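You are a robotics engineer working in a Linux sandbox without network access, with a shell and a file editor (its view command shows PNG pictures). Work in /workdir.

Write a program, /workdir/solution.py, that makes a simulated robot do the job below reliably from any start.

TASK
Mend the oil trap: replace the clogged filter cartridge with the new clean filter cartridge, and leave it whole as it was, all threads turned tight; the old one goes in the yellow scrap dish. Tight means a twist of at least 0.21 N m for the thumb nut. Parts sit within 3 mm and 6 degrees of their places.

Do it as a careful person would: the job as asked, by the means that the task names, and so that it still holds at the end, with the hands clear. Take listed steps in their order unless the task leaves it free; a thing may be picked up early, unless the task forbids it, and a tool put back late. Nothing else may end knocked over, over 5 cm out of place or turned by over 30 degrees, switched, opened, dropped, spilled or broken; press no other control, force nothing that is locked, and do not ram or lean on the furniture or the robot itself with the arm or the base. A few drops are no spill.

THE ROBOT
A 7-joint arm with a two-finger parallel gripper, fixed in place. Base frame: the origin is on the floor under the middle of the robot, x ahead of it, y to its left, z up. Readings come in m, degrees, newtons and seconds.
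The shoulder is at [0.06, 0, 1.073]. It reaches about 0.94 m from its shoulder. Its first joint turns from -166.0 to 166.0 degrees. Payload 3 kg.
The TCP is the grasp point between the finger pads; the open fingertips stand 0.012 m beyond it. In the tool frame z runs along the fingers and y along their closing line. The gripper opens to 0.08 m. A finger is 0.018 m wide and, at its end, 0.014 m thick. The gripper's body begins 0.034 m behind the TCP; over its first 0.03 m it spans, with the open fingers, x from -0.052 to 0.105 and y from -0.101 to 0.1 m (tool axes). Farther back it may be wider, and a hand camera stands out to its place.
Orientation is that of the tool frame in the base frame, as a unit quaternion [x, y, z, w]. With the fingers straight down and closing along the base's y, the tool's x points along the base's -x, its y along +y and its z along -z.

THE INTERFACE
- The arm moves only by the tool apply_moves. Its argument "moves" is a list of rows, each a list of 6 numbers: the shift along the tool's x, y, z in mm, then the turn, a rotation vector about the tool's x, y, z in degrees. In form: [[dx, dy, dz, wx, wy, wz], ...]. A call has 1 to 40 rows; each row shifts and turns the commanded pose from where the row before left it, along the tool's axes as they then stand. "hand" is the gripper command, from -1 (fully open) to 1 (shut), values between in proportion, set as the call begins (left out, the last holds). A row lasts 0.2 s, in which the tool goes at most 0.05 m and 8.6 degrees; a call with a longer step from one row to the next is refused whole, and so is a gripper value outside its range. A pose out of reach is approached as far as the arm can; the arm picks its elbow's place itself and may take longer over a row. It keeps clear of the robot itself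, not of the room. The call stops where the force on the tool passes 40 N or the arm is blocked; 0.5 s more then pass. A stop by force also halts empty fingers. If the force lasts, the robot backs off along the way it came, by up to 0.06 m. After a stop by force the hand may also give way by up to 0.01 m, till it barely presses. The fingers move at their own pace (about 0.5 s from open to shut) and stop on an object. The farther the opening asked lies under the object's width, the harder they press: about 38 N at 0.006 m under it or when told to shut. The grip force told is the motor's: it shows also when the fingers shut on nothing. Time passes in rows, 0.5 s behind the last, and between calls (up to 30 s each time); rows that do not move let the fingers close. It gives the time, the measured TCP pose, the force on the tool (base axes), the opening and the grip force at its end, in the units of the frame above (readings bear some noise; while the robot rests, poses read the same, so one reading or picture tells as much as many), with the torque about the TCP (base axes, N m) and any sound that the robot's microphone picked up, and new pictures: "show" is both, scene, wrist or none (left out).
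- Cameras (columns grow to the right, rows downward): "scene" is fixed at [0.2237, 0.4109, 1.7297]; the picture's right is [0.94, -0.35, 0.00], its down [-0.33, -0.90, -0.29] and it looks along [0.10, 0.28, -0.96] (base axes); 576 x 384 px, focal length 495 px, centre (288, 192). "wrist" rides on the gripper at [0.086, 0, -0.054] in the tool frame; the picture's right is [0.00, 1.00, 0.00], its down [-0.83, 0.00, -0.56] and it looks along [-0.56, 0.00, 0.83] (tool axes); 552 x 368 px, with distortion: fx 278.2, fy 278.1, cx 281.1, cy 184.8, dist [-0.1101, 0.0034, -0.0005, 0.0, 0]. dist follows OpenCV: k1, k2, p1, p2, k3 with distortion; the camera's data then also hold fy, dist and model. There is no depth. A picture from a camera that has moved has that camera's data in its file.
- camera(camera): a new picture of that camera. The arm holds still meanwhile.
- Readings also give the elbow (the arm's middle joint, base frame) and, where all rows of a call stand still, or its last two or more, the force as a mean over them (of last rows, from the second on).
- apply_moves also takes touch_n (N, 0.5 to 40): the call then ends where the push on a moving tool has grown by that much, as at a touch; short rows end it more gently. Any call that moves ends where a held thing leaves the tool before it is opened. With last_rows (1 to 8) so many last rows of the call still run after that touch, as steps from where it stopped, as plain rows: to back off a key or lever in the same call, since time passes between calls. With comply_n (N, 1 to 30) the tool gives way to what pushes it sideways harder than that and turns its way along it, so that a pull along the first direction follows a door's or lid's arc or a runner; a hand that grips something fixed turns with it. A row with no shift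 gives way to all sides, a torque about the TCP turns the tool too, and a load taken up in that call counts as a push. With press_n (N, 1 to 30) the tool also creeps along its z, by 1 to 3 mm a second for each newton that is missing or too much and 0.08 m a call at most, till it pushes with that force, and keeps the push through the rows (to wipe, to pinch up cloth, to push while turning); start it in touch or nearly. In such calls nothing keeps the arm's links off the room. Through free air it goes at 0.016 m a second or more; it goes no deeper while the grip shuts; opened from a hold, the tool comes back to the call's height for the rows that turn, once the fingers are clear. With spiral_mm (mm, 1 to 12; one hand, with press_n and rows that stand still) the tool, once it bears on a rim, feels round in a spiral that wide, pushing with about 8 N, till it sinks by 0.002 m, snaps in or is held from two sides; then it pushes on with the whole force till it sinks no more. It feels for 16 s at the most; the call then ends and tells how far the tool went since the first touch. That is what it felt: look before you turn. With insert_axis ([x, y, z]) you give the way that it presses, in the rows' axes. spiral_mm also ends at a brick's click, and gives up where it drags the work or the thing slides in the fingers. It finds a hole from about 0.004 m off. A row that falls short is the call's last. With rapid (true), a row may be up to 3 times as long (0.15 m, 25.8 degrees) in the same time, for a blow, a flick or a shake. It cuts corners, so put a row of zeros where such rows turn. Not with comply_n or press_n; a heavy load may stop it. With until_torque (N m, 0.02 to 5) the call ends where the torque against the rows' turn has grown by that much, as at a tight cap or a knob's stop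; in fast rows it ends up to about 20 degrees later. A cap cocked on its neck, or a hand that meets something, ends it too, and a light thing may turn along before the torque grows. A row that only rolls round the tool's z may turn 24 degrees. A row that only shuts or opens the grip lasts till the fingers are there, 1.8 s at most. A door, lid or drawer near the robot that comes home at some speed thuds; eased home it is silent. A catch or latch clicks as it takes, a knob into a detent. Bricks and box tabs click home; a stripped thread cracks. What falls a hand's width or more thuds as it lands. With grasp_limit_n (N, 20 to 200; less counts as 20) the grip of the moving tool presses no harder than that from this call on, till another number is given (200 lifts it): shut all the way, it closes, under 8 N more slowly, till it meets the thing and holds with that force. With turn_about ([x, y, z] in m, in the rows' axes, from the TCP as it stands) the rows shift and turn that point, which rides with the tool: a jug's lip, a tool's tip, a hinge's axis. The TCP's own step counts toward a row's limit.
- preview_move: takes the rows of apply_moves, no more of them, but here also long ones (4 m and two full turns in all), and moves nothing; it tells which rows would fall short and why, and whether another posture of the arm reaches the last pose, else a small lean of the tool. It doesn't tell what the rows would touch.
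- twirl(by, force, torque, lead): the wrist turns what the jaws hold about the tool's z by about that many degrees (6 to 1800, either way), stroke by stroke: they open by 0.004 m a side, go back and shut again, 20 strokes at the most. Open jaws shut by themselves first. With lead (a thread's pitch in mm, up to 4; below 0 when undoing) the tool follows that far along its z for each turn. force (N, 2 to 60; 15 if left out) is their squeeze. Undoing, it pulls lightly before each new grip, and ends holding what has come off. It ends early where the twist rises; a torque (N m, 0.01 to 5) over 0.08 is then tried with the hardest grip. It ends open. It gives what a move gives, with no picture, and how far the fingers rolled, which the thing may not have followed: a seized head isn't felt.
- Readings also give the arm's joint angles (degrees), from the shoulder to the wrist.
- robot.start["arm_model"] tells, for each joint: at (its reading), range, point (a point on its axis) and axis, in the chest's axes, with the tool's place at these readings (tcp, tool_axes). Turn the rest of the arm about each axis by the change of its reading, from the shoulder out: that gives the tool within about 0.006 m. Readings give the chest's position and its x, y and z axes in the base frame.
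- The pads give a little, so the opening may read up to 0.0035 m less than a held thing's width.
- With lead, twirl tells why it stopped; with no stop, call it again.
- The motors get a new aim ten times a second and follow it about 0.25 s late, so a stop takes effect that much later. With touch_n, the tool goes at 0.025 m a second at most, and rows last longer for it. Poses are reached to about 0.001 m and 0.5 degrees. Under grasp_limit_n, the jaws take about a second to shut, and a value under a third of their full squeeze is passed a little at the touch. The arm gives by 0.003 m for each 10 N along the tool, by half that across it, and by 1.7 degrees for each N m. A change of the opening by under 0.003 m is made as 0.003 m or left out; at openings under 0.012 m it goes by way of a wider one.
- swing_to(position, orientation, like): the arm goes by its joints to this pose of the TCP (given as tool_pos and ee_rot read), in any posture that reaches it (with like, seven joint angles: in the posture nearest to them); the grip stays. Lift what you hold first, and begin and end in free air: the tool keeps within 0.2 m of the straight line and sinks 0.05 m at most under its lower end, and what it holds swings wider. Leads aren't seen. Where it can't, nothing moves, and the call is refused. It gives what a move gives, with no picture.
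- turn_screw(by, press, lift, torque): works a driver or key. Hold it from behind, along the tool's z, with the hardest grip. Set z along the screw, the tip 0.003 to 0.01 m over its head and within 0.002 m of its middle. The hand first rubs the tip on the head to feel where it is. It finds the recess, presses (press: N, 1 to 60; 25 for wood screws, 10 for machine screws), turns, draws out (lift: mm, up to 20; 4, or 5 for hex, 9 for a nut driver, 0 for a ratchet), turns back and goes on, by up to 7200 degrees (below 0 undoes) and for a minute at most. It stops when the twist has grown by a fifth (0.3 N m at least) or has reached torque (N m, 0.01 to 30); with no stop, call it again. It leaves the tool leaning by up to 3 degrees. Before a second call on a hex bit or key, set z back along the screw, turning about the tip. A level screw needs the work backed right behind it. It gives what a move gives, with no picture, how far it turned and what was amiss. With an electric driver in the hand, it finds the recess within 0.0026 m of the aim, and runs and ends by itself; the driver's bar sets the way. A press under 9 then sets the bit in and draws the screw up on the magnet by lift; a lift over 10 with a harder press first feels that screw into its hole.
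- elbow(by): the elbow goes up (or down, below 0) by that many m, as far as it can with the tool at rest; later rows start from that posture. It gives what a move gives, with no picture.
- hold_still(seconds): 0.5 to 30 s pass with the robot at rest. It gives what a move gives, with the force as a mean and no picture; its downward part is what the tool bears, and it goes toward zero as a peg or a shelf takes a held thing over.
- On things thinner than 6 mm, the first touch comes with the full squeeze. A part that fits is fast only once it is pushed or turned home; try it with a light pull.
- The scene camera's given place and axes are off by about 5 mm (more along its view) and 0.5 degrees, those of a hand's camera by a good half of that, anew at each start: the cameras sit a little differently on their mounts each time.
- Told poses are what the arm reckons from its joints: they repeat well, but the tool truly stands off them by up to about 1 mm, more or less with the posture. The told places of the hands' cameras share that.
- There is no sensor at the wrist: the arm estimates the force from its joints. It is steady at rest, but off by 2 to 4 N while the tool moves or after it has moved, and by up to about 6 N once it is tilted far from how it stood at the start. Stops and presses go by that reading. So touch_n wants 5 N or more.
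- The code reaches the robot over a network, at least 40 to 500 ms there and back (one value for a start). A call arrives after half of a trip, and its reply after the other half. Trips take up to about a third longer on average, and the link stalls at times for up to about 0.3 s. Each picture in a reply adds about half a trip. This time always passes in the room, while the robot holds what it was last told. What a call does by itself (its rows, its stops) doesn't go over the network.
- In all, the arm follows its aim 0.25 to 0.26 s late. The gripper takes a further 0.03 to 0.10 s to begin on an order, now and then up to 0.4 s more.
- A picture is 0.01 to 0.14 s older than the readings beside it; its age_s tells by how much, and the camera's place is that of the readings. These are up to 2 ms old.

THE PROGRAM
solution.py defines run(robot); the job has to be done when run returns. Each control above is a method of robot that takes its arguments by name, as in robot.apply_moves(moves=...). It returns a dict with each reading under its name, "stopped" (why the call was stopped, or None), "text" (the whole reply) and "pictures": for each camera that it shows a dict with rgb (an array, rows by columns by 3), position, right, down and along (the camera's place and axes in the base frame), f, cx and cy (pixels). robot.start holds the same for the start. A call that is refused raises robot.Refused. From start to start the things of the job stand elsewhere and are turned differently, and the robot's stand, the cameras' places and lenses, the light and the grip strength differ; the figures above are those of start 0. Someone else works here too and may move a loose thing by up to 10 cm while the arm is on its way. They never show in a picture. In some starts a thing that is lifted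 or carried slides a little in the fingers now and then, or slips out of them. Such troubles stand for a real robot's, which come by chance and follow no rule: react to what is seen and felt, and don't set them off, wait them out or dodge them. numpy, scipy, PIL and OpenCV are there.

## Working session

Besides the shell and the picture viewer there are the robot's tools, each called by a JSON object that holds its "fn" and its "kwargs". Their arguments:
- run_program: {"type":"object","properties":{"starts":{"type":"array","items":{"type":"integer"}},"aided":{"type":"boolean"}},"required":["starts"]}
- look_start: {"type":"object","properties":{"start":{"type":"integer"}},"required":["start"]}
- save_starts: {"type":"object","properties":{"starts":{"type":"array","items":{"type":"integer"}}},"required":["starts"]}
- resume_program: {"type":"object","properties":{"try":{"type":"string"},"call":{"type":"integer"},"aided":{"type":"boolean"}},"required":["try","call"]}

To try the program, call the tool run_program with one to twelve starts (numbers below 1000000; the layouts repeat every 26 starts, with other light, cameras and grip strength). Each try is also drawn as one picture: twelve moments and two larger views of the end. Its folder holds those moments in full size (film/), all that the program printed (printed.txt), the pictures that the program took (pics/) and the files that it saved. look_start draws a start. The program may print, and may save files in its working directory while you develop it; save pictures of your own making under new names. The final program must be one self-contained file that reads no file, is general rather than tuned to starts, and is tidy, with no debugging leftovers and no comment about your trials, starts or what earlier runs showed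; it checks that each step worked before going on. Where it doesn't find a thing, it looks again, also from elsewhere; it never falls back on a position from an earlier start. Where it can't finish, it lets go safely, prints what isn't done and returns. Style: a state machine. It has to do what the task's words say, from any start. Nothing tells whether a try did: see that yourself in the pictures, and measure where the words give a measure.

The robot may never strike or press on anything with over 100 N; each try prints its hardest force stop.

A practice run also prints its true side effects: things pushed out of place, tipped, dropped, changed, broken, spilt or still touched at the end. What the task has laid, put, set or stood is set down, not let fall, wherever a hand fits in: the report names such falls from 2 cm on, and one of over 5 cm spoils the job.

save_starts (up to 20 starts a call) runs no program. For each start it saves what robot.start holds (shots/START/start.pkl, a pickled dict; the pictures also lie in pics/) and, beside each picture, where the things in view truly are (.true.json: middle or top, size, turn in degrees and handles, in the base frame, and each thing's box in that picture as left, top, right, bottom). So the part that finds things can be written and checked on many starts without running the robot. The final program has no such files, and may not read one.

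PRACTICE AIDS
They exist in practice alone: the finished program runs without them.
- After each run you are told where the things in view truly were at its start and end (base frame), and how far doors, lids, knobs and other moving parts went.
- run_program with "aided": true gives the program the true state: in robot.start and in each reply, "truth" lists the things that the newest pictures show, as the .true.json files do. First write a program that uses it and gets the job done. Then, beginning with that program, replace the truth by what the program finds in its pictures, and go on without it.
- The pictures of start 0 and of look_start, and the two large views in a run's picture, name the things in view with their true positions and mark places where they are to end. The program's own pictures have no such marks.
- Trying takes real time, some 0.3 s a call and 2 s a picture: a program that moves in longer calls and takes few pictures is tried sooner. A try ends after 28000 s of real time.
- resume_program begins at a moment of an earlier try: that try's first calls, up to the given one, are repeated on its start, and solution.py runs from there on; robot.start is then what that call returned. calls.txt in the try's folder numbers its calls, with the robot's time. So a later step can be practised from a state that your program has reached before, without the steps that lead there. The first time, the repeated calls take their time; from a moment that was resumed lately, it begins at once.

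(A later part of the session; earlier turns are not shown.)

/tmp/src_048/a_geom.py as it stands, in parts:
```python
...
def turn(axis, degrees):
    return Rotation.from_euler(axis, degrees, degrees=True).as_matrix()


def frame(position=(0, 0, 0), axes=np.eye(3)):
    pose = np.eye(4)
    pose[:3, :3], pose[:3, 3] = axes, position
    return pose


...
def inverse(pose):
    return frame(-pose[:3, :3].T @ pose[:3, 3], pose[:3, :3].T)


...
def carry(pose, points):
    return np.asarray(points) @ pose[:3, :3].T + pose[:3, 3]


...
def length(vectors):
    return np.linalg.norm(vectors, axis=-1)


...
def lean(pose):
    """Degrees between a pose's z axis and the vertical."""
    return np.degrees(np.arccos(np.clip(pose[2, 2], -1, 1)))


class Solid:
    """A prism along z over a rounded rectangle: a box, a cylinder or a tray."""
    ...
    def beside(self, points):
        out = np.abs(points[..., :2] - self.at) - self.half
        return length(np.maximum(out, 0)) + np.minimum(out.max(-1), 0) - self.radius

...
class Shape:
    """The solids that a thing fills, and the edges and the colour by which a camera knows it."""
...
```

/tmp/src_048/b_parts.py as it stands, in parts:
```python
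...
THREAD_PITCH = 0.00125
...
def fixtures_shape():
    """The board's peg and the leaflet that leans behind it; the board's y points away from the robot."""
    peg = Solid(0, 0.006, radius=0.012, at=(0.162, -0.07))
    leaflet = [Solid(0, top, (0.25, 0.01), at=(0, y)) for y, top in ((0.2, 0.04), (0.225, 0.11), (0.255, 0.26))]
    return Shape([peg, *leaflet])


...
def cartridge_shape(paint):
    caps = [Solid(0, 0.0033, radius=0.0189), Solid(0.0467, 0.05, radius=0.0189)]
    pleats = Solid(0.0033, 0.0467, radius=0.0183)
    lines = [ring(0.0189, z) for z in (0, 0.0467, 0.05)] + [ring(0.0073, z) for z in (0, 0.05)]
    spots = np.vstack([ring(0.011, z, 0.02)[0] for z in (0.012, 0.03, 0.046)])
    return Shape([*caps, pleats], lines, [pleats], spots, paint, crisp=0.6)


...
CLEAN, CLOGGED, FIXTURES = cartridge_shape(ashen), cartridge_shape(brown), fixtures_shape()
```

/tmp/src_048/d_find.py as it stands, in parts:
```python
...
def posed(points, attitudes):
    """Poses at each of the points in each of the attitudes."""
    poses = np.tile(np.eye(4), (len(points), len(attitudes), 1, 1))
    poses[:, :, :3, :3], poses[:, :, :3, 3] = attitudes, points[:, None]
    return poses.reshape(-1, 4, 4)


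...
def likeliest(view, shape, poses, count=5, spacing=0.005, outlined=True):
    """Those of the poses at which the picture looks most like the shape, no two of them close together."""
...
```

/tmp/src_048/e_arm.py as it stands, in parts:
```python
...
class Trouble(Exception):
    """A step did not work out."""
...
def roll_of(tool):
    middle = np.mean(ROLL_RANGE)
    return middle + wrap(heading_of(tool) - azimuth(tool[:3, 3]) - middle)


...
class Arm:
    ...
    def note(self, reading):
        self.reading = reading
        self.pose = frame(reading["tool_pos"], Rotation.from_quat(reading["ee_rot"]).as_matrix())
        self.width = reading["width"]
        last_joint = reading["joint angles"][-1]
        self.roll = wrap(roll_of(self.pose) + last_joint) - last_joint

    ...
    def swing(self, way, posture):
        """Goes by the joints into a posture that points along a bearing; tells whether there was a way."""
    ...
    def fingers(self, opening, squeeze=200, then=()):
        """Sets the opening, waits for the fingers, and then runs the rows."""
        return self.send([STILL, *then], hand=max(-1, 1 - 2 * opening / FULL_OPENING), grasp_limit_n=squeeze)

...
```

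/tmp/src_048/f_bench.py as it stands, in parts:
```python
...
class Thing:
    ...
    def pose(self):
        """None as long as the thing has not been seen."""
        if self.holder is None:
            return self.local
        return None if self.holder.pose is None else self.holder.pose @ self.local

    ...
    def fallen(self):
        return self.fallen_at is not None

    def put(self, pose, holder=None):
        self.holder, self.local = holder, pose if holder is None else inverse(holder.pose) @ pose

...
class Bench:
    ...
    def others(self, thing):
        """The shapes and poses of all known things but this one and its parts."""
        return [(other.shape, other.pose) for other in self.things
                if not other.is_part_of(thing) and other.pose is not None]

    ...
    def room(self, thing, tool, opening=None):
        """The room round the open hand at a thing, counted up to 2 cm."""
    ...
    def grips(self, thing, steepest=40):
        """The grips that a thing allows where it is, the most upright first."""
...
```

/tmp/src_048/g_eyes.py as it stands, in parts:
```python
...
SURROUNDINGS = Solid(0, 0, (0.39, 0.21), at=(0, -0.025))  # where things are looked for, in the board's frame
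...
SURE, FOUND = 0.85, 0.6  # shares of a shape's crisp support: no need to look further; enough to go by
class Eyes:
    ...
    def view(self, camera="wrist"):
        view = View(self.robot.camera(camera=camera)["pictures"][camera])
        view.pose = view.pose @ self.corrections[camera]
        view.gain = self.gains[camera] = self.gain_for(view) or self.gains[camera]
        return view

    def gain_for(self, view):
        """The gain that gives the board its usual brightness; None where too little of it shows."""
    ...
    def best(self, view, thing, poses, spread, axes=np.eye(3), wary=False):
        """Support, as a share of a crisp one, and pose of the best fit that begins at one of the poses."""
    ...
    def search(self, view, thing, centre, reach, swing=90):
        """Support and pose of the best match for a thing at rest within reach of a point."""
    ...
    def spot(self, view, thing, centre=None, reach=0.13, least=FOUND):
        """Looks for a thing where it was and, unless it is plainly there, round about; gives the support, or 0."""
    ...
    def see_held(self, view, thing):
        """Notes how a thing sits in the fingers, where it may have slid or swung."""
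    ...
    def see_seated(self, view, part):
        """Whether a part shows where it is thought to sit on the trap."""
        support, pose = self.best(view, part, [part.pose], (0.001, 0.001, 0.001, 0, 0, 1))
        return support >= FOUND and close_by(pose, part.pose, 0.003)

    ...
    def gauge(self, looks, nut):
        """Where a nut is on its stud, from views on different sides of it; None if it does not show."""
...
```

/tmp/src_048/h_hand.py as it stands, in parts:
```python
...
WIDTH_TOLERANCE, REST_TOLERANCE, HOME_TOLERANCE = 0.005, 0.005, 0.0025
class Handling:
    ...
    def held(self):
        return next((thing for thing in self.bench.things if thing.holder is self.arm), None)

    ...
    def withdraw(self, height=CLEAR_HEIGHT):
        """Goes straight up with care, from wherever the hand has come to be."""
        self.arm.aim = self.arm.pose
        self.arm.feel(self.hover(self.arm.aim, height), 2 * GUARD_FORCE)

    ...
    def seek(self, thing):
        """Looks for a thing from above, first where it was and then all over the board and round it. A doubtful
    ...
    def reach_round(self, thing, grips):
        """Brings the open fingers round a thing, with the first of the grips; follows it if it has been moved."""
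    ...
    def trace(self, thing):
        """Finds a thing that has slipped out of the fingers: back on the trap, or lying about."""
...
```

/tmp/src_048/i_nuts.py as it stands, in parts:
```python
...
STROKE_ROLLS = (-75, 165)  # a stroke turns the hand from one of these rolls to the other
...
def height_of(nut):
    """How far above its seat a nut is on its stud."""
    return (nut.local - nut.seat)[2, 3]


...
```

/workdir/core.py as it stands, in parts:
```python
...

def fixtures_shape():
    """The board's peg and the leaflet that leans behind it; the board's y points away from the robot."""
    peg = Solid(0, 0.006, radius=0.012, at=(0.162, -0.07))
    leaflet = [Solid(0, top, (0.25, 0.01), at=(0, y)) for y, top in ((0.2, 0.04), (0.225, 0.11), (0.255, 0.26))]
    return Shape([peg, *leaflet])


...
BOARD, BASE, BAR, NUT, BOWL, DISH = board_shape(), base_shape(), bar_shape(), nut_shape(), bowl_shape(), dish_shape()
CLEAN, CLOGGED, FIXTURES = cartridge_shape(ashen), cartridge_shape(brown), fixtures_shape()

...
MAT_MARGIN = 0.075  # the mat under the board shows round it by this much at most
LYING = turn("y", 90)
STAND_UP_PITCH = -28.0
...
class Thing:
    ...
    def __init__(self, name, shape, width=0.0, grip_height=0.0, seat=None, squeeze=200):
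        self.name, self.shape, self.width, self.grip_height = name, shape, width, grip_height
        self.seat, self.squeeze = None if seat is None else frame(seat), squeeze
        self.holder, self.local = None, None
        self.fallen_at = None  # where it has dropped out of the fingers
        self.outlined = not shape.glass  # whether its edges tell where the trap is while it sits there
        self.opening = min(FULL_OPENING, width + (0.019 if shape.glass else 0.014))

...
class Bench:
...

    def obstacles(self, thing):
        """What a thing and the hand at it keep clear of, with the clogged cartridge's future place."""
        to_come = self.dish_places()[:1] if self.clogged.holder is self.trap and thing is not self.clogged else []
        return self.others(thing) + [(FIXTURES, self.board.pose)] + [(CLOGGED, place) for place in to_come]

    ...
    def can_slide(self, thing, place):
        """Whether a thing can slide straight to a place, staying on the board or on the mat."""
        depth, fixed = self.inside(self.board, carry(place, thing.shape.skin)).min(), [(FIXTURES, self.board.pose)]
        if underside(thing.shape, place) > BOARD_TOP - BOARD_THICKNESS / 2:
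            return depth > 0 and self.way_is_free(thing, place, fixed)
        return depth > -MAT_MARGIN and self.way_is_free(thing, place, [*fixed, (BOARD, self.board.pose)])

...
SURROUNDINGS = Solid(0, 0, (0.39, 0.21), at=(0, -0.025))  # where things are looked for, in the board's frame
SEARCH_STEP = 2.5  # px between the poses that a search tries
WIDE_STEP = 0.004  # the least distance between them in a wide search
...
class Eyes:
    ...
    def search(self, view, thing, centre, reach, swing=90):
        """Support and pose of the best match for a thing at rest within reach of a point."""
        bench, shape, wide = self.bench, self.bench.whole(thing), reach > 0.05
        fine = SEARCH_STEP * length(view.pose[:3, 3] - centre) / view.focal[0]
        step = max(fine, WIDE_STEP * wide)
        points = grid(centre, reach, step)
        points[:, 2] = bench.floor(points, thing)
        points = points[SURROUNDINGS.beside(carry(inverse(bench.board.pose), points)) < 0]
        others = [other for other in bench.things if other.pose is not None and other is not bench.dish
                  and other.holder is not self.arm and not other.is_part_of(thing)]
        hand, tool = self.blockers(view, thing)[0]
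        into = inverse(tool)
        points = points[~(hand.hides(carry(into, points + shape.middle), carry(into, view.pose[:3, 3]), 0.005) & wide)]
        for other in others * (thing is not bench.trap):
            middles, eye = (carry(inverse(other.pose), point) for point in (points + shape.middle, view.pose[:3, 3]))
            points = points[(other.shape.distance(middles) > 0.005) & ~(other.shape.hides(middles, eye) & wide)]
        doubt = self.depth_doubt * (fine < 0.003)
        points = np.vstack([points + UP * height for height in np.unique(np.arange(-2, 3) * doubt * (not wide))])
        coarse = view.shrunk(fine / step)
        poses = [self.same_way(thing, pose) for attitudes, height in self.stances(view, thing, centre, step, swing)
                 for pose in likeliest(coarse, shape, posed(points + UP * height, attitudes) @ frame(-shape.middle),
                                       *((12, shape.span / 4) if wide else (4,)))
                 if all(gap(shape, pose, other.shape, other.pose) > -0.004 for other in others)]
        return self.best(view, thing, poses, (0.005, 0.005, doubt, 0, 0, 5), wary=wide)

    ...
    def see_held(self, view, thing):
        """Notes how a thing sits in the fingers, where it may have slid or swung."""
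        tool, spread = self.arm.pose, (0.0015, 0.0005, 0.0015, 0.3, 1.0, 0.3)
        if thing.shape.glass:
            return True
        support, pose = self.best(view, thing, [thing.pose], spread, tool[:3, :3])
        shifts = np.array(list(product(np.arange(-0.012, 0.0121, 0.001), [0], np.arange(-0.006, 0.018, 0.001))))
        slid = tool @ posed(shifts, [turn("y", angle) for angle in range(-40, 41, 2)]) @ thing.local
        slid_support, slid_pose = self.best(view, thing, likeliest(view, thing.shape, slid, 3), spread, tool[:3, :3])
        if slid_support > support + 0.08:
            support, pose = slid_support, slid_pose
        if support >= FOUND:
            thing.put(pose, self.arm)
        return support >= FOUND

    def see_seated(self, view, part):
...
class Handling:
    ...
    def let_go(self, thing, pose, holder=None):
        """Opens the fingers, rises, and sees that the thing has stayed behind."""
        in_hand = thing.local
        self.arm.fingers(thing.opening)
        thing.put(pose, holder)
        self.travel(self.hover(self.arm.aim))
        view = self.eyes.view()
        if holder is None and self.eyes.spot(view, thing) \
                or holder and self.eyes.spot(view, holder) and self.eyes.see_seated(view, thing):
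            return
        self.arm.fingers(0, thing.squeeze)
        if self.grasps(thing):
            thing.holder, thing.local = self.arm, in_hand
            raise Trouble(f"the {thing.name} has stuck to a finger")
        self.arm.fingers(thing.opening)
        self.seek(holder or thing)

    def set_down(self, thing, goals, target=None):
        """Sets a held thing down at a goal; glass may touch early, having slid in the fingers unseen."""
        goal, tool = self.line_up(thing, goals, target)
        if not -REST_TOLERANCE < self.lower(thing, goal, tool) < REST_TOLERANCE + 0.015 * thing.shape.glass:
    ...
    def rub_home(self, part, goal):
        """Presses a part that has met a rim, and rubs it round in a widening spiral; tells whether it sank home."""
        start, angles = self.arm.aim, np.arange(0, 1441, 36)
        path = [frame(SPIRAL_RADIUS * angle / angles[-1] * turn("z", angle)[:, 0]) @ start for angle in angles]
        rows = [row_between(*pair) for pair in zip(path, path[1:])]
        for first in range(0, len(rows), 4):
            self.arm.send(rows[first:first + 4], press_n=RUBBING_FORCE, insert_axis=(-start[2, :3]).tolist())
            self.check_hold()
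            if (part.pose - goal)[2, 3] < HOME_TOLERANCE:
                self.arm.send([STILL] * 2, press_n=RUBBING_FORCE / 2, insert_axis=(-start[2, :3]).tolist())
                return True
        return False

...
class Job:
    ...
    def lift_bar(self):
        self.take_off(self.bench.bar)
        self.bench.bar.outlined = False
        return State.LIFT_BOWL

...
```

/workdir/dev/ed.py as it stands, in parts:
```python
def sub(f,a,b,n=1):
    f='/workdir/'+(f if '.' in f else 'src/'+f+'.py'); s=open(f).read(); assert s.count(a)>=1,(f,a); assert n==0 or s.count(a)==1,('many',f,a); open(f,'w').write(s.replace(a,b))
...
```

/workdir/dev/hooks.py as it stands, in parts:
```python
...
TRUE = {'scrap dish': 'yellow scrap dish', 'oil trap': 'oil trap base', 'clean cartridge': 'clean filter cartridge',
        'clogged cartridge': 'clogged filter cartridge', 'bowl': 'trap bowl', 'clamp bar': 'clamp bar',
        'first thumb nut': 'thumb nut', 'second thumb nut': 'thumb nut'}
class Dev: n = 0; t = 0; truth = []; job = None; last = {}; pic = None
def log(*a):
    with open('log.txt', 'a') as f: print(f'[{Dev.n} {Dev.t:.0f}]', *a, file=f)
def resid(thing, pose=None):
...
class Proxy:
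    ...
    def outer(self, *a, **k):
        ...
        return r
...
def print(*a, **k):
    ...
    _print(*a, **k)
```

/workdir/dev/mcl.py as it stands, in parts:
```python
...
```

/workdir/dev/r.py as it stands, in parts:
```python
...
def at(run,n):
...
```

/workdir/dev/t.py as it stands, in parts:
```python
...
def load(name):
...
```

```bash
cd /workdir && cat src/i_nuts.py
```

```text
# ------------------------------------------------------------------ the nuts

STROKE_ROLLS = (-75, 165)  # a stroke turns the hand from one of these rolls to the other
STROKE = STROKE_ROLLS[1] - STROKE_ROLLS[0]
# N m, all above the 0.21 asked for. Where the fingers slip on a tight nut, the next one is tried.
CHECKING_TORQUES = (0.27, 0.24, 0.24, 0.225, 0.225)
TIGHTENING_TORQUES = (0.3, 0.3, 0.3, *CHECKING_TORQUES)


def height_of(nut):
    """How far above its seat a nut is on its stud."""
    return (nut.local - nut.seat)[2, 3]


class Threads:
    """Turns the thumb nuts stroke by stroke, and follows their height with the hand's camera."""

    def __init__(self, handling):
        self.handling = handling
        self.arm, self.bench, self.eyes = handling.arm, handling.bench, handling.eyes
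        self.seats_gauged = set()
        self.centred = True  # whether the last stroke ran true

    def reach_round(self, nut, roll):
        self.handling.reach_round(nut, lambda: [self.bench.grip(nut, azimuth(nut.middle) + roll, 0)])

    def swing(self, nut, roll):
        """Opens the fingers and turns them round the nut."""
        self.arm.fingers(nut.width + 0.012, then=self.arm.rolling(roll - self.arm.roll))

    def gauge(self, nut, rolls):
        """Measures a nut from both ends of a stroke, and centres the fingers on it."""
        looks = []
        for roll in rolls:
            self.swing(nut, roll)
            view = self.eyes.view()
            looks.append((view, self.eyes.blockers(view, nut)))
        pose = self.eyes.gauge(looks, nut)
        if pose is None:
            raise Trouble(f"the {nut.name} does not show on its stud")
        shift = (pose - nut.pose)[:3, 3]
        self.bench.trap.put(frame(shift * (1, 1, 0)) @ self.bench.trap.pose)
        nut.local = raised(nut.local, shift[2])
        if nut.name not in self.seats_gauged:
            self.seats_gauged.add(nut.name)
            nut.seat = nut.local
        self.arm.go(self.bench.grip_like(nut, self.arm.aim))

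    def stroke(self, nut, degrees, press=0.0):
        """Grips the nut and turns it, anticlockwise from above, along its thread."""
        rise, push = degrees / 360 * THREAD_PITCH, [[0.0, 0.0, 1000 * press, 0.0, 0.0, 0.0]] * bool(press)
        free = self.arm.fingers(0, then=push + self.arm.rolling(degrees, rise) + list(np.negative(push).tolist()))
        if not free or not self.handling.grasps(nut):
            self.arm.fingers(nut.opening)
            raise Trouble(f"the {nut.name} does not turn")
        nut.local = raised(nut.local, rise)
        self.centred = length((self.arm.pose - self.arm.aim)[:2, 3]) < 0.002

    def comes_off(self, nut):
        """Pulls lightly at the gripped nut."""
        start, height = self.arm.aim, self.arm.pose[2, 3]
        self.arm.send(rows_between(start, raised(start, 0.003), 0.002))
        if self.arm.pose[2, 3] - height > 0.0022:
            return True
        self.arm.send(rows_between(self.arm.aim, start, 0.002))
        return False

    def undo(self, nut):
        """Turns a nut off its stud and ends with it in the hand."""
        self.reach_round(nut, STROKE_ROLLS[1])
        for count in range(18):
            if count % 3 and self.centred:
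                self.swing(nut, STROKE_ROLLS[0])
            else:
                self.gauge(nut, STROKE_ROLLS[::-1])
            self.stroke(nut, STROKE)
            in_hand = inverse(self.arm.pose) @ nut.pose
            if height_of(nut) > THREAD_LENGTH and self.comes_off(nut):
                nut.holder, nut.local = self.arm, in_hand
                return
        self.arm.fingers(nut.opening)
        raise Trouble(f"the {nut.name} does not come off its thread")

    def run_down(self, nut, height):
        """Turns a nut down its stud to a height above its seat; it is pressed until the thread has taken."""
        self.reach_round(nut, STROKE_ROLLS[0])
        taken = False
        for count in range(24):
            if count % 3 and self.centred and taken:
                self.swing(nut, STROKE_ROLLS[1])
            else:
                self.gauge(nut, STROKE_ROLLS)
                taken = height_of(nut) < THREAD_LENGTH - THREAD_PITCH / 2
            degrees = (height_of(nut) - height) / THREAD_PITCH * 360
            if degrees > 20:
                self.stroke(nut, -min(degrees, STROKE), 0.0 if taken else 0.0015)
            if degrees <= STROKE:
                return self.arm.fingers(nut.opening)
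        self.arm.fingers(nut.opening)
        raise Trouble(f"the {nut.name} does not go down its thread")

    def tighten(self, nut, torques):
        """Turns a nut on until the wrist feels one of the torques."""
        self.reach_round(nut, STROKE_ROLLS[0])
        for torque in torques:
            self.gauge(nut, STROKE_ROLLS)
            reply = self.arm.robot.twirl(by=180, lead=1000 * THREAD_PITCH, torque=torque, force=15)
            self.arm.note(reply)
            self.arm.aim = self.arm.pose
            if "rose to the torque" in reply["text"] and height_of(nut) < 2 * THREAD_PITCH:
                nut.local = nut.seat
                return self.swing(nut, np.clip(self.arm.roll, *STROKE_ROLLS))
        self.swing(nut, 0)
        raise Trouble(f"the {nut.name} has not come tight")
```

```bash
cd /workdir && W=330 dev/lg 048_start302 378 399 all | grep -v "TRUE \(clean\|bowl\|clamp\|second\)" | sed -e "s/\[0. 0. 0. 0. 0. 0.\]//" | cut -c1-300; W=150 dev/lg 048_start302 404 470 | grep "gauge\|PRINT\|====\|TRUE oil"
```

```text
[378 699] . apply 2  {'hand': 0.0, gl: 200} -> [326.4 584.2 847.7] F [-1.6, 1.3, 0.5] w 0.0417
[379 700] . apply 1  {'hand': -0.05, gl: 200} -> [326.4 584.2 847.7] F [-1.6, 1.2, 0.5] w 0.0417
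[380 707] . apply 32 [-19.3 49.4 -32.3 0. -0.4 224.1] {} -> [214.9 575.5 880.3] F [0.1, -0.1, -2.0] w 0.0417
[381 707] spot oil trap 0.95 [0.95] err [ 0.1 0. -0.5] dyaw 0.1
[382 708] . apply 1 [-0.3 0.5 -0. 0.1 -0.1 -0.1] {} -> [215.3 575.4 879.8] F [0.0, -0.1, -1.6] w 0.0417
[383 710] . apply 8 [-0. 0.3 32.4 0.1 -0.1 0. ] {'touch_n': 11} -> [215.7 575.4 847.8] F [-1.2, 1.1, -1.7] w 0.0417
[384 711] . apply 2 [0. 0. 0. 0. 0. 0.1] {'hand': 0.0, gl: 200} -> [215.8 575.4 847.9] F [-1.2, 1.2, -1.7] w 0.0417
[386 714] . apply 11 [ 0. 0. 0. 0. 0. -239.8] {'hand': 0.0, gl: 200} -> [215.6 575.3 847.9] F [-0.4, 0.5, -1.0] w 0.0417
[388 715] . apply 1 [ 0.2 -0.3 0.2 0.2 -0. 0. ] {} -> [215.7 575.6 848.2] F [-1.0, 0.2, -1.5] w 0.0417
[388 715] gauge first nut height -0.11 err [0.3 0. 0.4] yaw 165.0
[389 733] !! TRUE oil trap at rest [-1.1 4. 0.5 -0. ] [0.27, 0.584, 0.787] 0 1.0
[389 733] !! TRUE first nut at rest [-1.3 7. -0.4 -0. ] [0.214, 0.583, 0.84] 0 160.0
[389 733] . twirl 0 {'by': 180, 'lead': 1.25, 'torque': 0.27, 'force': 15} -> [208.8 570.3 848.6] F [-2.4, 0.2, -3.0] w 0.0426 ['fingers rolled: 180.0', 'strokes: 3']
[390 735] !! TRUE first nut at rest [-1.3 3. -0.4 -0. ] [0.214, 0.579, 0.84] 0 162.0
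[390 735] . apply 4 [ 0. 0. 0. 0. 0. 52.2] {'hand': 0.0, gl: 200} -> [207.8 573. 850. ] F [-2.0, 4.8, 1.0] w 0.04
[392 738] !! TRUE oil trap at rest [-20.1 20. 1.5 2. ] [0.251, 0.6, 0.788] 2 27.0
[392 738] !! TRUE first nut at rest [-13.3 -3. 1.6 2. ] [0.202, 0.573, 0.842] 2 -174.0
[392 738] . apply 12 [ 0. 0. 0. 0. 0. -240.4] {'hand': 0.0, gl: 200} -> [207.3 571.7 850.5] F [-2.4, 3.5, -1.5] w 0.04
[394 739] !! TRUE oil trap at rest [-20.3 15.5 0.5 -0. ] [0.25, 0.599, 0.787] 0 29.0
[394 739] !! TRUE first nut at rest [-13.4 -7.5 -0.2 -0. ] [0.201, 0.572, 0.84] 0 -172.0
[394 739] . apply 1 [10.7 0.4 1.4 -0.1 -0. -0. ] {} -> [213.2 580.3 848.4] F [-5.3, 2.7, -1.9] w 0.04
[395 740] . apply 1 [-0.2 1.5 1.2 -0.2 -0.2 0.5] {} -> [213.5 580.2 847.9] F [-3.6, 1.9, -0.4] w 0.0398
[395 740] gauge first nut height -0.37 err [13.4 7.5 0.2] yaw -172.0
[396 743] . twirl 0 {'by': 180, 'lead': 1.25, 'torque': 0.24, 'force': 15} -> [214.2 588.1 847.6] F [-0.6, 4.4, -2.7] w 0.0 ['fingers rolled: 0.0', 'strokes: 0', 'stopped: the jaws are shut, and hold nothing']
[397 747] !! TRUE oil trap at rest [-36.3 35.5 0.5 -0. ] [0.234, 0.619, 0.787] 0 -4.0
[397 747] !! TRUE first nut at rest [-36.4 43.5 -0.2 -0. ] [0.178, 0.623, 0.84] 0 164.0
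[397 747] . apply 12 [ 0. 0. 0. 0. 0. 240.4] {'hand': 0.0, gl: 200} -> [213. 586.9 846.8] F [0.7, 1.4, -2.2] w 0.04
[399 750] . apply 12 [ 0. 0. 0. 0. 0. -240.7] {'hand': 0.0, gl: 200} -> [213.5 586.4 847.2] F [-1.7, -1.0, -1.8] w 0.04
[413 772] gauge first nut height -0.12 err [0.2 0.1 0.4] yaw 164.0
[417 795] !! TRUE oil trap at rest [-1. 3.9 0.5 -0. ] [0.233, 0.623, 0.787] 0 -4.0
[419 797] gauge first nut height 0.31 err [ 0.3 -0.3 0.8] yaw 153.0
[425 823] gauge first nut height -0.18 err [-0.1 -0.3 0.4] yaw 146.0
[437 855] gauge second nut height 0.11 err [-0.6 -0.2 -0.3] yaw 26.0
[449 884] gauge first nut height 0.21 err [-0.6 -0.2 0.7] yaw 147.0
[451 900] ===== PUT_TRAP_BACK
[462 915] ===== INSPECT
[469 922] PRINT The oil trap is mended, and the clogged cartridge is in the scrap dish.
[469 922] PRINT calls 469 sim 922s real 1564s cpu 58s
```

```bash
cd /workdir && cat > dev/twirls.py <<'E'
import sys,glob,os,pickle,re,numpy as np
def raw(d):
    f=open(d+'/raw.pk','rb')
    while True:
        try: yield pickle.load(f)
        except EOFError: return
for d in sorted(glob.glob('/workdir/runs/*')):
    if not os.path.exists(d+'/raw.pk') or os.path.basename(d)[:3]<sys.argv[1]: continue
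    last=None; out=[]
    for n,name,kw,o in raw(d):
        if name=='twirl':
            g=lambda o:[t for t in o.get('truth',[]) if t['name']=='oil trap base']
            dy=g(o)[0]['yaw']-g(last)[0]['yaw'] if g(o) and g(last) else 0
            nut=lambda o:min([t for t in o.get('truth',[]) if t['name']=='thumb nut'] or [dict(yaw=0,centre=[0,0,0])],key=lambda t:np.linalg.norm(np.array(t['centre'])-last['tool_pos']))
            dn=(nut(o)['yaw']-nut(last)['yaw']-dy+180)%360-180
            out.append('%s%.2f r%s n%d t%d d%.0f'%('+' if 'rose to the torque' in o['text'] else '-',kw['torque'],re.search(r'rolled: ([-\d]+)',o['text']).group(1),dn,dy,1e3*np.linalg.norm(np.array(o['tool_pos'])-last['tool_pos'])))
        if 'tool_pos' in o: last=o
    if out: print(os.path.basename(d)[:3]+'/'+os.path.basename(d)[9:],' | '.join(out))
E
python3 dev/twirls.py 033 | cut -c1-250
```

```text
033/18 -0.30 r180 n179 t0 d1 | -0.30 r180 n-46 t0 d2 | +0.30 r36 n0 t0 d0 | +0.30 r101 n-64 t0 d1 | +0.27 r76 n0 t0 d1
033/27 +0.30 r115 n-77 t0 d2 | +0.30 r114 n-76 t0 d1 | +0.27 r11 n0 t0 d1
033/31 +0.30 r21 n-35 t0 d0 | -0.30 r180 n-47 t-2 d1 | +0.30 r30 n0 t0 d1 | +0.27 r1 n0 t0 d0
033/34 +0.30 r111 n-121 t0 d0 | +0.30 r136 n-73 t0 d2 | +0.27 r18 n0 t0 d0
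033/39 +0.30 r118 n-135 t0 d0 | +0.30 r162 n-127 t0 d1 | +0.27 r60 n0 t0 d1
033/42 +0.30 r141 n-155 t0 d1 | +0.30 r162 n179 t0 d1 | +0.27 r1 n-1 t0 d0
033/45 +0.30 r93 n-90 t0 d1 | +0.30 r101 n-107 t0 d2 | +0.27 r43 n0 t0 d1
033/47 +0.30 r60 n-47 t0 d1 | +0.30 r66 n-9 t0 d2 | +0.27 r1 n-1 t0 d1
033/49 +0.30 r11 n-24 t0 d1 | +0.30 r47 n-48 t0 d1 | +0.27 r22 n-3 t0 d1
041/234 +0.30 r101 n-107 t0 d0 | +0.30 r101 n-107 t0 d1 | +0.27 r11 n0 t0 d1
041/25 +0.30 r101 n-97 t0 d1 | +0.30 r59 n-20 t0 d1 | +0.27 r12 n0 t0 d1
041/28 +0.30 r64 n-80 t0 d2 | -0.30 r180 n-123 t0 d1 | +0.30 r2 n-2 t0 d0 | +0.27 r1 n0 t0 d0
041/29 +0.30 r125 n-124 t0 d1 | +0.30 r101 n-101 t0 d1 | +0.27 r1 n0 t0 d0
041/30 +0.30 r11 n-17 t0 d1 | +0.30 r21 n-11 t0 d1 | +0.27 r18 n-2 t0 d0
041/35 +0.30 r118 n-134 t0 d1 | -0.30 r180 n-68 t0 d1 | +0.30 r11 n-5 t0 d0 | +0.27 r70 n0 t0 d0
041/46 +0.30 r111 n-123 t0 d1 | -0.30 r180 n-68 t-1 d2 | +0.30 r1 n0 t0 d0 | +0.27 r21 n-1 t0 d0
041/48 +0.30 r53 n-49 t0 d1 | +0.30 r11 n-7 t0 d0 | +0.27 r1 n0 t0 d0
041/69 -0.30 r180 n179 t0 d1 | +0.30 r1 n-7 t0 d1 | +0.30 r47 n-57 t0 d0 | +0.27 r0 n-3 t0 d0
041/95 +0.30 r110 n-113 t0 d0 | +0.30 r41 n-30 t0 d1 | +0.27 r11 n0 t0 d1
048/300 +0.30 r42 n-32 t0 d1 | +0.30 r42 n-28 t0 d1 | +0.27 r11 n0 t0 d0
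048/302 +0.30 r148 n-127 t0 d1 | -0.30 r180 n-101 t-1 d2 | +0.30 r1 n-4 t0 d1 | -0.27 r180 n-2 t-3 d9 | -0.24 r0 n0 t3 d8 | -0.30 r180 n-11 t-2 d5 | -0.30 r180 n-7 t0 d3 | +0.30 r59 n0 t0 d1 | +0.30 r2 n-6 t0 d0 | +0.27 r60 n-1 t1 d3
048/304 +0.30 r61 n-32 t0 d1 | +0.30 r47 n-45 t0 d1 | +0.27 r2 n-1 t0 d1
048/305 +0.30 r125 n-129 t0 d1 | +0.30 r63 n-33 t1 d2 | +0.27 r11 n0 t-1 d1
048/308 +0.30 r94 n-90 t0 d1 | -0.30 r180 n-100 t-1 d1 | +0.30 r17 n-1 t0 d0 | +0.27 r22 n0 t0 d1
048/309 +0.30 r64 n-80 t0 d0 | +0.30 r58 n-51 t0 d1 | +0.27 r76 n-2 t-1 d0
048/310 +0.30 r135 n-143 t0 d1 | +0.30 r100 n-81 t0 d1 | +0.27 r0 n0 t0 d0
048/311 -0.30 r180 n0 t-1 d1 | +0.30 r63 n-1 t0 d1 | +0.30 r22 n0 t0 d1 | +0.27 r17 n0 t0 d0
```

```bash
cd /workdir && cat > /tmp/a.py <<'E'
import json,glob,numpy as np
seen=set()
for f in sorted(glob.glob('shots/*/pics/*scene*.true.json')+glob.glob('shots/*/*scene*.true.json')):
    s=int(f.split('/')[1])%26
    T=json.load(open(f)); T=T if isinstance(T,list) else T.get('things',T)
    b=[t for t in T if t['name']=='parts board']; l=[t for t in T if 'leaflet' in t['name']]
    if b and l and s not in seen:
        seen.add(s); b,l=b[0],l[0]; a=np.radians(b['yaw']); d=np.array(l['centre'])-b['centre']
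        print(s,np.round([d[0]*np.cos(a)+d[1]*np.sin(a),-d[0]*np.sin(a)+d[1]*np.cos(a)],3),l['yaw']-b['yaw'],l['size'],l.get('tilt'),l.get('foot_top_z'))
print(len(seen))
E
python3 /tmp/a.py; grep -h "see_seated" runs/03[3-9]*/log.txt runs/04*/log.txt | grep -c True;  grep "see_seated" runs/03[3-9]*/log.txt runs/04*/log.txt | grep False | cut -c1-150
```

```text
21 [-0.106  0.309] 0.0 [0.42, 0.193, 0.265] 0 [0.72, 0.985]
1
237
```

```bash
cd /workdir && cat > /tmp/a.py <<'E'
import pickle,glob,numpy as np,os
seen={}
for d in sorted(glob.glob('runs/0[234]*')):
    if not os.path.exists(d+'/raw.pk'): continue
    s=int(d.split('start')[1])%26
    if s in seen: continue
    f=open(d+'/raw.pk','rb'); b=l=None
    for i in range(60):
        try: n,name,kw,o=pickle.load(f)
        except EOFError: break
        for t in o.get('truth',[]):
            if t['name']=='parts board': b=t
            if 'leaflet' in t['name']: l=t
    if b and l:
        a=np.radians(b['yaw']); e=np.array(l['centre'])-b['centre']
        seen[s]=(np.round([e[0]*np.cos(a)+e[1]*np.sin(a),-e[0]*np.sin(a)+e[1]*np.cos(a)],3),l['yaw']-b['yaw'],l['size'])
for s in sorted(seen): print(s,*seen[s])
E
python3 /tmp/a.py
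```

```text
0 [0.039 0.309] -12.0 [0.42, 0.193, 0.265]
1 [0.051 0.303] 2.0 [0.42, 0.193, 0.265]
2 [-0.095  0.306] 4.0 [0.42, 0.193, 0.265]
3 [-0.039  0.302] 0.0 [0.42, 0.193, 0.265]
4 [-0.026  0.294] -1.0 [0.42, 0.193, 0.265]
5 [-0.136  0.315] 9.0 [0.42, 0.193, 0.265]
6 [-0.034  0.328] -2.0 [0.42, 0.193, 0.265]
7 [0.091 0.299] -10.0 [0.42, 0.193, 0.265]
8 [0.    0.283] 1.0 [0.42, 0.193, 0.265]
9 [-0.045  0.303] 6.0 [0.42, 0.193, 0.265]
10 [-0.007  0.337] 9.0 [0.42, 0.193, 0.265]
11 [-0.111  0.329] 10.0 [0.42, 0.193, 0.265]
12 [-0.013  0.317] 2.0 [0.42, 0.193, 0.265]
13 [-0.058  0.315] 7.0 [0.42, 0.193, 0.265]
14 [0.001 0.312] 4.0 [0.42, 0.193, 0.265]
15 [-0.001  0.319] 6.0 [0.42, 0.193, 0.265]
16 [-0.111  0.331] 2.0 [0.42, 0.193, 0.265]
17 [0.031 0.32 ] -1.0 [0.42, 0.193, 0.265]
18 [0.007 0.326] 3.0 [0.42, 0.193, 0.265]
19 [-0.051  0.295] 8.0 [0.42, 0.193, 0.265]
20 [-0.077  0.331] 17.0 [0.42, 0.193, 0.265]
21 [-0.105  0.309] 0.0 [0.42, 0.193, 0.265]
22 [-0.107  0.303] 3.0 [0.42, 0.193, 0.265]
23 [-0.097  0.305] -6.0 [0.42, 0.193, 0.265]
24 [0.018 0.317] 6.0 [0.42, 0.193, 0.265]
25 [0.039 0.321] -4.0 [0.42, 0.193, 0.265]
```

```bash
cd /workdir
cat > dev/held.py <<'E'
"offline: see_held variants over recorded holds -> /tmp/held.pkl"
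exec(open('/workdir/dev/r.py').read())
import re
def variants(J,v,t):
    eyes=J.eyes; tool=J.arm.pose; out={}
    def go(sx,tilt):
        spread=(sx,0.0005,0.0015,0.3,tilt,0.3)
        down=tool[:3,:3]@(-tool[2,:3]*(1,0,1)); down/=length(down)
        s0,p0=eyes.best(v,t,[t.pose],spread,tool[:3,:3])
        slid=np.array([frame(d*down)@t.pose for d in np.arange(-0.002,0.018,0.001)])
        s1,p1=eyes.best(v,t,likeliest(v,t.shape,slid,3,0.002),spread,tool[:3,:3])
        return (s1,p1) if s1>s0+0.08 else (s0,p0)
    out['prior']=(1,t.pose)
    for name,a in dict(x15=(0.0015,1.0),x5=(0.0005,0.5),x2=(0.0002,0.3),x1=(0.0001,0.1)).items(): out[name]=go(*a)
    return out
res=[]
for d in sorted(glob.glob('/workdir/runs/0[34]*')):
    run=os.path.basename(d)
    if run[:3] not in sys.argv[1].split(',') or not os.path.exists(d+'/log.txt'): continue
    L=open(d+'/log.txt').read().split('\n'); prior=None
    for i,l in enumerate(L):
        if ' clasp ' in l or 'gauge' in l: prior=None
        m=re.match(r'\[(\d+) \d+\] see_held (.*?) (True|False)',l)
        if not m or m[2]=='bowl': continue
        J,v=at(run,int(m[1])); t=J.handling.held; old=t.local
        if prior is None: prior=t.local
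        t.local=prior
        ts=[x for x in Dev.truth if x['name']==TRUE[t.name]]
        if not ts: continue
        true=np.array(min(ts,key=lambda x:length(t.middle-x['centre']))['centre'])
        out=variants(J,v,t); t.local=old; J.eyes.see_held(v,t); out['now']=(1,t.pose)
        k=re.search(r'spot oil trap [\d.]+ \[.*?\] err \[(.*?)\]',L[i+1]); terr=np.array(k[1].split(),float)*(1,1,0) if k else None
        R=J.arm.pose[:3,:3]
        res.append(dict(run=run,n=int(m[1]),name=t.name.split()[-1],terr=None if terr is None else R.T@terr,e={k:(s,R.T@(carry(p,t.shape.middle)-true)*1e3,lean(p)) for k,(s,p) in out.items()}))
pickle.dump(res,open(f'/tmp/held_{sys.argv[2]}.pkl','wb'))
E
(python3 dev/held.py 033,041 a & python3 dev/held.py 048 b; wait) 2>&1 | tail -5
cat > /tmp/a.py <<'E'
import pickle,numpy as np
np.set_printoptions(precision=2,suppress=True,linewidth=200)
res=pickle.load(open('/tmp/held_a.pkl','rb'))+pickle.load(open('/tmp/held_b.pkl','rb'))
for name in ('nut','bar','cartridge'):
    rs=[r for r in res if r['name']==name]; rt=[r for r in rs if r['terr'] is not None]; print(name,len(rs),len(rt))
    for k in rs[0]['e']:
        E=np.array([r['e'][k][1] for r in rs]); Rl=np.array([r['e'][k][1]-r['terr'] for r in rt]); S=np.array([r['e'][k][0] for r in rs])
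        print('  %-6s'%k,'rel mean',Rl.mean(0),'sd',Rl.std(0),'max',abs(Rl).max(0),'xy>1.3: %d'%(np.hypot(Rl[:,0],Rl[:,1])>1.3).sum(),'| abs max',abs(E).max(0),'sup min %.2f'%S.min())
E
python3 /tmp/a.py
```

```text
nut 185 114
  prior  rel mean [-0.05 -0.21 -0.11] sd [0.68 0.7  0.83] max [1.83 2.45 4.61] xy>1.3: 22 | abs max [1.69 1.83 4.61] sup min 1.00
  x15    rel mean [-0.29 -0.1   0.06] sd [0.55 0.59 0.39] max [1.68 1.7  1.04] xy>1.3: 12 | abs max [1.89 1.57 1.68] sup min 0.51
  x5     rel mean [-0.13 -0.1  -0.04] sd [0.6  0.59 0.4 ] max [1.6  1.71 1.08] xy>1.3: 11 | abs max [1.69 1.56 1.08] sup min 0.51
  x2     rel mean [-0.07 -0.1  -0.08] sd [0.66 0.59 0.42] max [1.78 1.71 1.33] xy>1.3: 16 | abs max [1.69 1.56 1.33] sup min 0.51
  x1     rel mean [-0.05 -0.11 -0.09] sd [0.67 0.59 0.43] max [1.81 1.71 1.38] xy>1.3: 15 | abs max [1.69 1.56 1.37] sup min 0.51
  now    rel mean [-0.37 -0.09  0.11] sd [0.65 0.59 0.49] max [3.61 1.7  3.24] xy>1.3: 16 | abs max [ 6.07  1.57 11.35] sup min 1.00
bar 95 60
  prior  rel mean [-0.31 -0.06 -0.4 ] sd [0.66 0.5  1.01] max [2.59 1.22 4.2 ] xy>1.3: 5 | abs max [2.36 1.64 4.2 ] sup min 1.00
  x15    rel mean [-0.2   0.06 -0.41] sd [0.46 0.46 0.4 ] max [1.08 1.13 1.61] xy>1.3: 0 | abs max [1.77 1.86 1.62] sup min 0.73
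  x5     rel mean [-0.2   0.06 -0.4 ] sd [0.46 0.46 0.39] max [1.07 1.13 1.52] xy>1.3: 0 | abs max [1.78 1.86 1.53] sup min 0.73
  x2     rel mean [-0.26  0.06 -0.37] sd [0.56 0.46 0.35] max [2.61 1.13 1.1 ] xy>1.3: 1 | abs max [2.39 1.86 2.32] sup min 0.54
  x1     rel mean [-0.28  0.06 -0.34] sd [0.6  0.47 0.34] max [2.59 1.13 1.06] xy>1.3: 3 | abs max [2.36 1.86 1.36] sup min 0.54
  now    rel mean [-0.2   0.06 -0.42] sd [0.46 0.46 0.4 ] max [1.08 1.13 1.61] xy>1.3: 0 | abs max [1.77 1.87 1.62] sup min 1.00
cartridge 113 66
  prior  rel mean [ 0.18 -0.12  0.06] sd [0.58 0.55 0.4 ] max [1.48 1.69 1.4 ] xy>1.3: 6 | abs max [1.72 1.71 1.44] sup min 1.00
  x15    rel mean [-0.19 -0.05  0.  ] sd [0.49 0.44 0.41] max [1.19 0.96 0.96] xy>1.3: 1 | abs max [1.97 1.87 0.96] sup min 0.93
  x5     rel mean [-0.09 -0.05 -0.04] sd [0.49 0.44 0.41] max [1.12 0.95 0.95] xy>1.3: 0 | abs max [1.85 1.86 0.95] sup min 0.89
  x2     rel mean [ 0.12 -0.04 -0.11] sd [0.55 0.43 0.42] max [1.36 0.94 0.96] xy>1.3: 2 | abs max [1.57 1.83 0.97] sup min 0.93
  x1     rel mean [ 0.18 -0.04 -0.09] sd [0.57 0.42 0.43] max [1.45 0.93 1.05] xy>1.3: 4 | abs max [1.67 1.81 1.05] sup min 0.92
  now    rel mean [-0.21 -0.05  0.  ] sd [0.48 0.44 0.41] max [1.19 0.96 0.96] xy>1.3: 1 | abs max [3.57 1.87 3.23] sup min 1.00
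```

```bash
cd /workdir && cat dev/ed.py && cat > /tmp/e.py <<'E'
exec(open('/workdir/dev/ed.py').read())
sub('g_eyes','''        """Notes how a thing sits in the fingers, where it may have slid or swung."""
        tool, spread = self.arm.pose, (0.0015, 0.0005, 0.0015, 0.3, 1.0, 0.3)
        if thing.shape.glass:
            return True
        support, pose = self.best(view, thing, [thing.pose], spread, tool[:3, :3])
        shifts = np.array(list(product(np.arange(-0.012, 0.0121, 0.001), [0], np.arange(-0.006, 0.018, 0.001))))
        slid = tool @ posed(shifts, [turn("y", angle) for angle in range(-40, 41, 2)]) @ thing.local
        slid_support, slid_pose = self.best(view, thing, likeliest(view, thing.shape, slid, 3), spread, tool[:3, :3])
        if slid_support > support + 0.08:
            support, pose = slid_support, slid_pose
        if support >= FOUND:
            thing.put(pose, self.arm)
        return support >= FOUND
''','''        """Notes how a thing sits in the fingers. Its weight may have drawn it down; that it has been knocked askew
        is believed only where nothing else fits."""
        if thing.shape.glass:
            return
        tool, spread = self.arm.pose, (0.0005, 0.0005, 0.0015, 0.3, 0.5, 0.3)
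        sunk = posed(np.outer(np.arange(-0.002, 0.018, 0.001), -tool[2, :3] * (1, 0, 1)), [np.eye(3)])
        shifts = np.array(list(product(np.arange(-0.012, 0.0121, 0.001), [0], np.arange(-0.006, 0.018, 0.001))))
        askew = posed(shifts, [turn("y", angle) for angle in range(-24, 25, 2)])
        support, pose = self.best(view, thing, [thing.pose], spread, tool[:3, :3])
        for changes, least in ((sunk, FOUND), (askew, SURE)):
            if changes is sunk or support < SURE:
                starts = likeliest(view, thing.shape, tool @ changes @ thing.local, 3, 0.002)
                other_support, other_pose = self.best(view, thing, starts, spread, tool[:3, :3])
                if other_support > max(least, support + 0.08):
                    support, pose = other_support, other_pose
        if support >= FOUND:
            thing.put(pose, self.arm)
''')
sub('g_eyes','''        points = points[SURROUNDINGS.beside(carry(inverse(bench.board.pose), points)) < 0]''',
'''        points = points[SURROUNDINGS.beside(carry(inverse(bench.board.pose), points)) < ROLLING_ROOM * thing.fallen]''')
sub('g_eyes','''SEARCH_STEP = 2.5''','''ROLLING_ROOM = 0.05  # a thing that has fallen is looked for so much farther out
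SEARCH_STEP = 2.5''')
sub('b_parts','''def fixtures_shape():
    """The board's peg and the leaflet that leans behind it; the board's y points away from the robot."""
    peg = Solid(0, 0.006, radius=0.012, at=(0.162, -0.07))
    leaflet = [Solid(0, top, (0.25, 0.01), at=(0, y)) for y, top in ((0.2, 0.04), (0.225, 0.11), (0.255, 0.26))]
    return Shape([peg, *leaflet])
''','''def leaflet_shape():
    """The leaflet leans back from its foot, behind the board; the board's y points away from the robot."""
    return Shape([Solid(0, top, (0.25, 0.01), at=(0, y)) for y, top in ((0.01, 0.04), (0.035, 0.11), (0.065, 0.26))])
''')
sub('b_parts','''CLEAN, CLOGGED, FIXTURES = cartridge_shape(ashen), cartridge_shape(brown), fixtures_shape()''',
'''CLEAN, CLOGGED, LEAFLET = cartridge_shape(ashen), cartridge_shape(brown), leaflet_shape()
PEG = Shape([Solid(0, 0.006, radius=0.012, at=(0.162, -0.07))])  # in the board's frame''')
sub('f_bench','''LYING = turn''','''LEAFLET_FOOT = 0.19  # the leaflet stands at least this far behind the board's middle
LYING = turn''')
sub('f_bench','''    def obstacles(self, thing):''','''    def fixtures(self, thing):
        """The board's peg, and the leaflet as near as it can be with the thing in front of it."""
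        foot = LEAFLET_FOOT
        if thing.holder is None and thing.pose is not None:
            foot = max(foot, carry(inverse(self.board.pose) @ thing.pose, thing.shape.skin)[:, 1].max() + 0.006)
        return [(PEG, self.board.pose), (LEAFLET, self.board.pose @ frame((0, foot, 0)))]

    def obstacles(self, thing):''')
sub('f_bench','''self.others(thing) + [(FIXTURES, self.board.pose)] + ''','''self.others(thing) + self.fixtures(thing) + ''')
sub('f_bench','''.min(), [(FIXTURES, self.board.pose)]''','''.min(), self.fixtures(thing)''')
sub('f_bench','''        self.outlined = not shape.glass  # whether its edges tell where the trap is while it sits there''',
'''        self.outlined = not shape.glass  # whether its edges tell where the trap is, as they do until it is taken off''')
sub('j_job','''        self.bench.bar.outlined = False
''','')
sub('h_hand','''        in_hand = thing.local
        self.arm.fingers(thing.opening)
        thing.put(pose, holder)
''','''        in_hand, thing.outlined = thing.local, False
        self.arm.fingers(thing.opening)
        thing.put(pose, holder)
''')
sub('h_hand','''        self.seek(holder or thing)
''','''        self.seek(holder or thing)
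        if holder and not self.eyes.see_seated(self.eyes.view(), thing):
            self.trace(thing)
            raise Trouble(f"the {thing.name} has not stayed in its place")
''')
sub('h_hand','''        start, angles = self.arm.aim, np.arange(0, 1441, 36)
''','''        start, angles = self.arm.aim, np.arange(0, 1441, 36)
        home = min(goal[2, 3] + HOME_TOLERANCE, part.pose[2, 3] - 0.002)
''')
sub('h_hand','''            if (part.pose - goal)[2, 3] < HOME_TOLERANCE:''','''            if part.pose[2, 3] < home:''')
sub('i_nuts','''        self.reach_round(nut, STROKE_ROLLS[0])
        for torque in torques:
            self.gauge(nut, STROKE_ROLLS)
            reply = self.arm.robot.twirl(by=180, lead=1000 * THREAD_PITCH, torque=torque, force=15)
            self.arm.note(reply)
            self.arm.aim = self.arm.pose
            if "rose to the torque" in reply["text"] and height_of(nut) < 2 * THREAD_PITCH:
                nut.local = nut.seat
                return self.swing(nut, np.clip(self.arm.roll, *STROKE_ROLLS))
        self.swing(nut, 0)
        raise''','''        for torque in torques:
            self.reach_round(nut, STROKE_ROLLS[0])
            self.gauge(nut, STROKE_ROLLS)
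            reply = self.arm.robot.twirl(by=180, lead=1000 * THREAD_PITCH, torque=torque, force=15)
            self.arm.note(reply)
            self.handling.withdraw()
            self.swing(nut, np.clip(self.arm.roll, *STROKE_ROLLS))
            if "rose to the torque" in reply["text"] and height_of(nut) < 2 * THREAD_PITCH:
                nut.local = nut.seat
                return
        raise''')
E
python3 /tmp/e.py; grep -n "FIXTURES" src/*.py dev/*.py
```

```text
def sub(f,a,b,n=1):
    f='/workdir/'+(f if '.' in f else 'src/'+f+'.py'); s=open(f).read(); assert s.count(a)>=1,(f,a); assert n==0 or s.count(a)==1,('many',f,a); open(f,'w').write(s.replace(a,b))
def between(f,a,b,new):
    "replace from the start of a up to (not including) b; b=None: to the end"
    f='/workdir/'+(f if '.' in f else 'src/'+f+'.py'); s=open(f).read(); assert s.count(a)==1,(f,a,s.count(a)); i=s.index(a); j=len(s) if b is None else s.index(b,i+1); open(f,'w').write(s[:i]+new+s[j:])
dev/mc.py:17:                if (d.min()>0 if P[2,3]>.724 else d.max()<0 and d.min()>-.09) and all(gap(th.shape,q,*o)>0.004 for o in b.others(th)+[(FIXTURES,b.board.pose)]): break
dev/mcl.py:15:    for sh,p in b.others(th)+[(FIXTURES,b.board.pose),(BOARD,b.board.pose),(th.shape,th.pose)]:
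dev/mcl.py:16:        for q in carry(I@p,sh.skin): cv2.circle(im,(int(165+q[0]*500),int(110-q[1]*500)),1,(0,0,255) if p is th.pose else (0,0,0) if sh in(BOARD,FIXTURES) else (200,0,0),-1)
dev/plan.py:51:        for q in carry(I@p,sh.skin): cv2.circle(im,(int(165+q[0]*500),int(90-q[1]*500)),1,(0,0,0) if sh in(BOARD,FIXTURES) else (200,0,0) if sh is not CLEAN else (0,150,0),-1)
```

```bash
cd /workdir && sed -i 's/\[(FIXTURES,b.board.pose)\]/b.fixtures(th)/; s/\[(FIXTURES,b.board.pose),(BOARD,b.board.pose)/b.fixtures(th)+[(BOARD,b.board.pose)/; s/sh in(BOARD,FIXTURES)/sh in(BOARD,PEG,LEAFLET)/' dev/mc.py dev/mcl.py dev/plan.py; grep -n "FIXTURES" dev/*.py; for p in "clean cartridge" "bowl" "clamp bar" "thumb nut"; do echo "$p: $(grep -h "lower .*$p above" runs/03[3-9]*/log.txt runs/04*/log.txt | sed 's/.*above \([-0-9.]*\).*/\1/' | awk '$1>1.9||$1<-2' | sort -n | tr '\n' ' ') of $(grep -h "lower .*$p above" runs/03[3-9]*/log.txt runs/04*/log.txt | wc -l)"; done
cat > /tmp/a.py <<'E'
exec(open('/workdir/dev/r.py').read())
for run,n in (('048_start301',110),('048_start303',232),('048_start303',235)):
    J,v=at(run,n); t=J.handling.held; J.eyes.see_held(v,t); print(resid(t))
for n in (60,62,64,66,68,79):
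    J,v=at('048_start307',n); t=J.bench.nuts[0]; v.gain=J.eyes.gain_for(v) or 1
    s=J.eyes.spot(v,t,t.middle,0.15); print(n,round(s,2),resid(t), [ (round(lean(g)),round(roll_of(g)),round(J.bench.room(t,g),4)) for g in islice(J.bench.grips(t),3)] if s else '')
E
python3 /tmp/a.py
```

```text
clean cartridge: 4.7 5.2 7.0 13.9 14.7 15.4 113.6  of 49
bowl: 2.9 3.1 4.5 6.6 7.0  of 80
clamp bar: 2.5  of 67
thumb nut: 2.6 4.1  of 125
err [ 0.61 -0.92  0.69] tilt 0.3/1 yaw -109.0 tool-err [-0.77  0.81 -0.68] local [-0.13  0.01 13.71]
err [0.43 0.69 0.07] tilt 0.1/0 yaw -116.0 tool-err [-0.49 -0.65 -0.07] local [-0.71  0.13 16.43]
err [ 0.76 -0.11 -0.37] tilt 0.4/0 yaw -116.0 tool-err [ 0.37 -0.67  0.37] local [-1.05 -0.38 15.56]
60 1.03 err [0.12 1.84 0.5 ] tilt 0.0/0 yaw 90.0 [(170, -55, np.float64(0.0063)), (170, -65, np.float64(0.006)), (160, -15, np.float64(0.011))]
62 1.09 err [0.  0.7 0.5] tilt 0.0/0 yaw 90.0 [(170, -55, np.float64(0.0063)), (170, -65, np.float64(0.0061)), (160, -15, np.float64(0.011))]
64 1.17 err [0.17 1.09 0.5 ] tilt 0.0/0 yaw 90.0 [(170, -55, np.float64(0.0063)), (170, -65, np.float64(0.006)), (160, -15, np.float64(0.011))]
66 1.11 err [-0.16  1.41  0.5 ] tilt 0.0/0 yaw 90.0 [(170, -55, np.float64(0.0062)), (170, -65, np.float64(0.0061)), (160, -15, np.float64(0.011))]
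68 0.97 err [-1.97  4.77  0.5 ] tilt 0.0/0 yaw 90.0 [(170, -65, np.float64(0.0063)), (170, -55, np.float64(0.0061)), (160, -15, np.float64(0.011))]
79 1.09 err [0.15 1.82 0.5 ] tilt 0.0/0 yaw 90.0 [(170, -55, np.float64(0.0063)), (170, -65, np.float64(0.006)), (160, -15, np.float64(0.011))]
```

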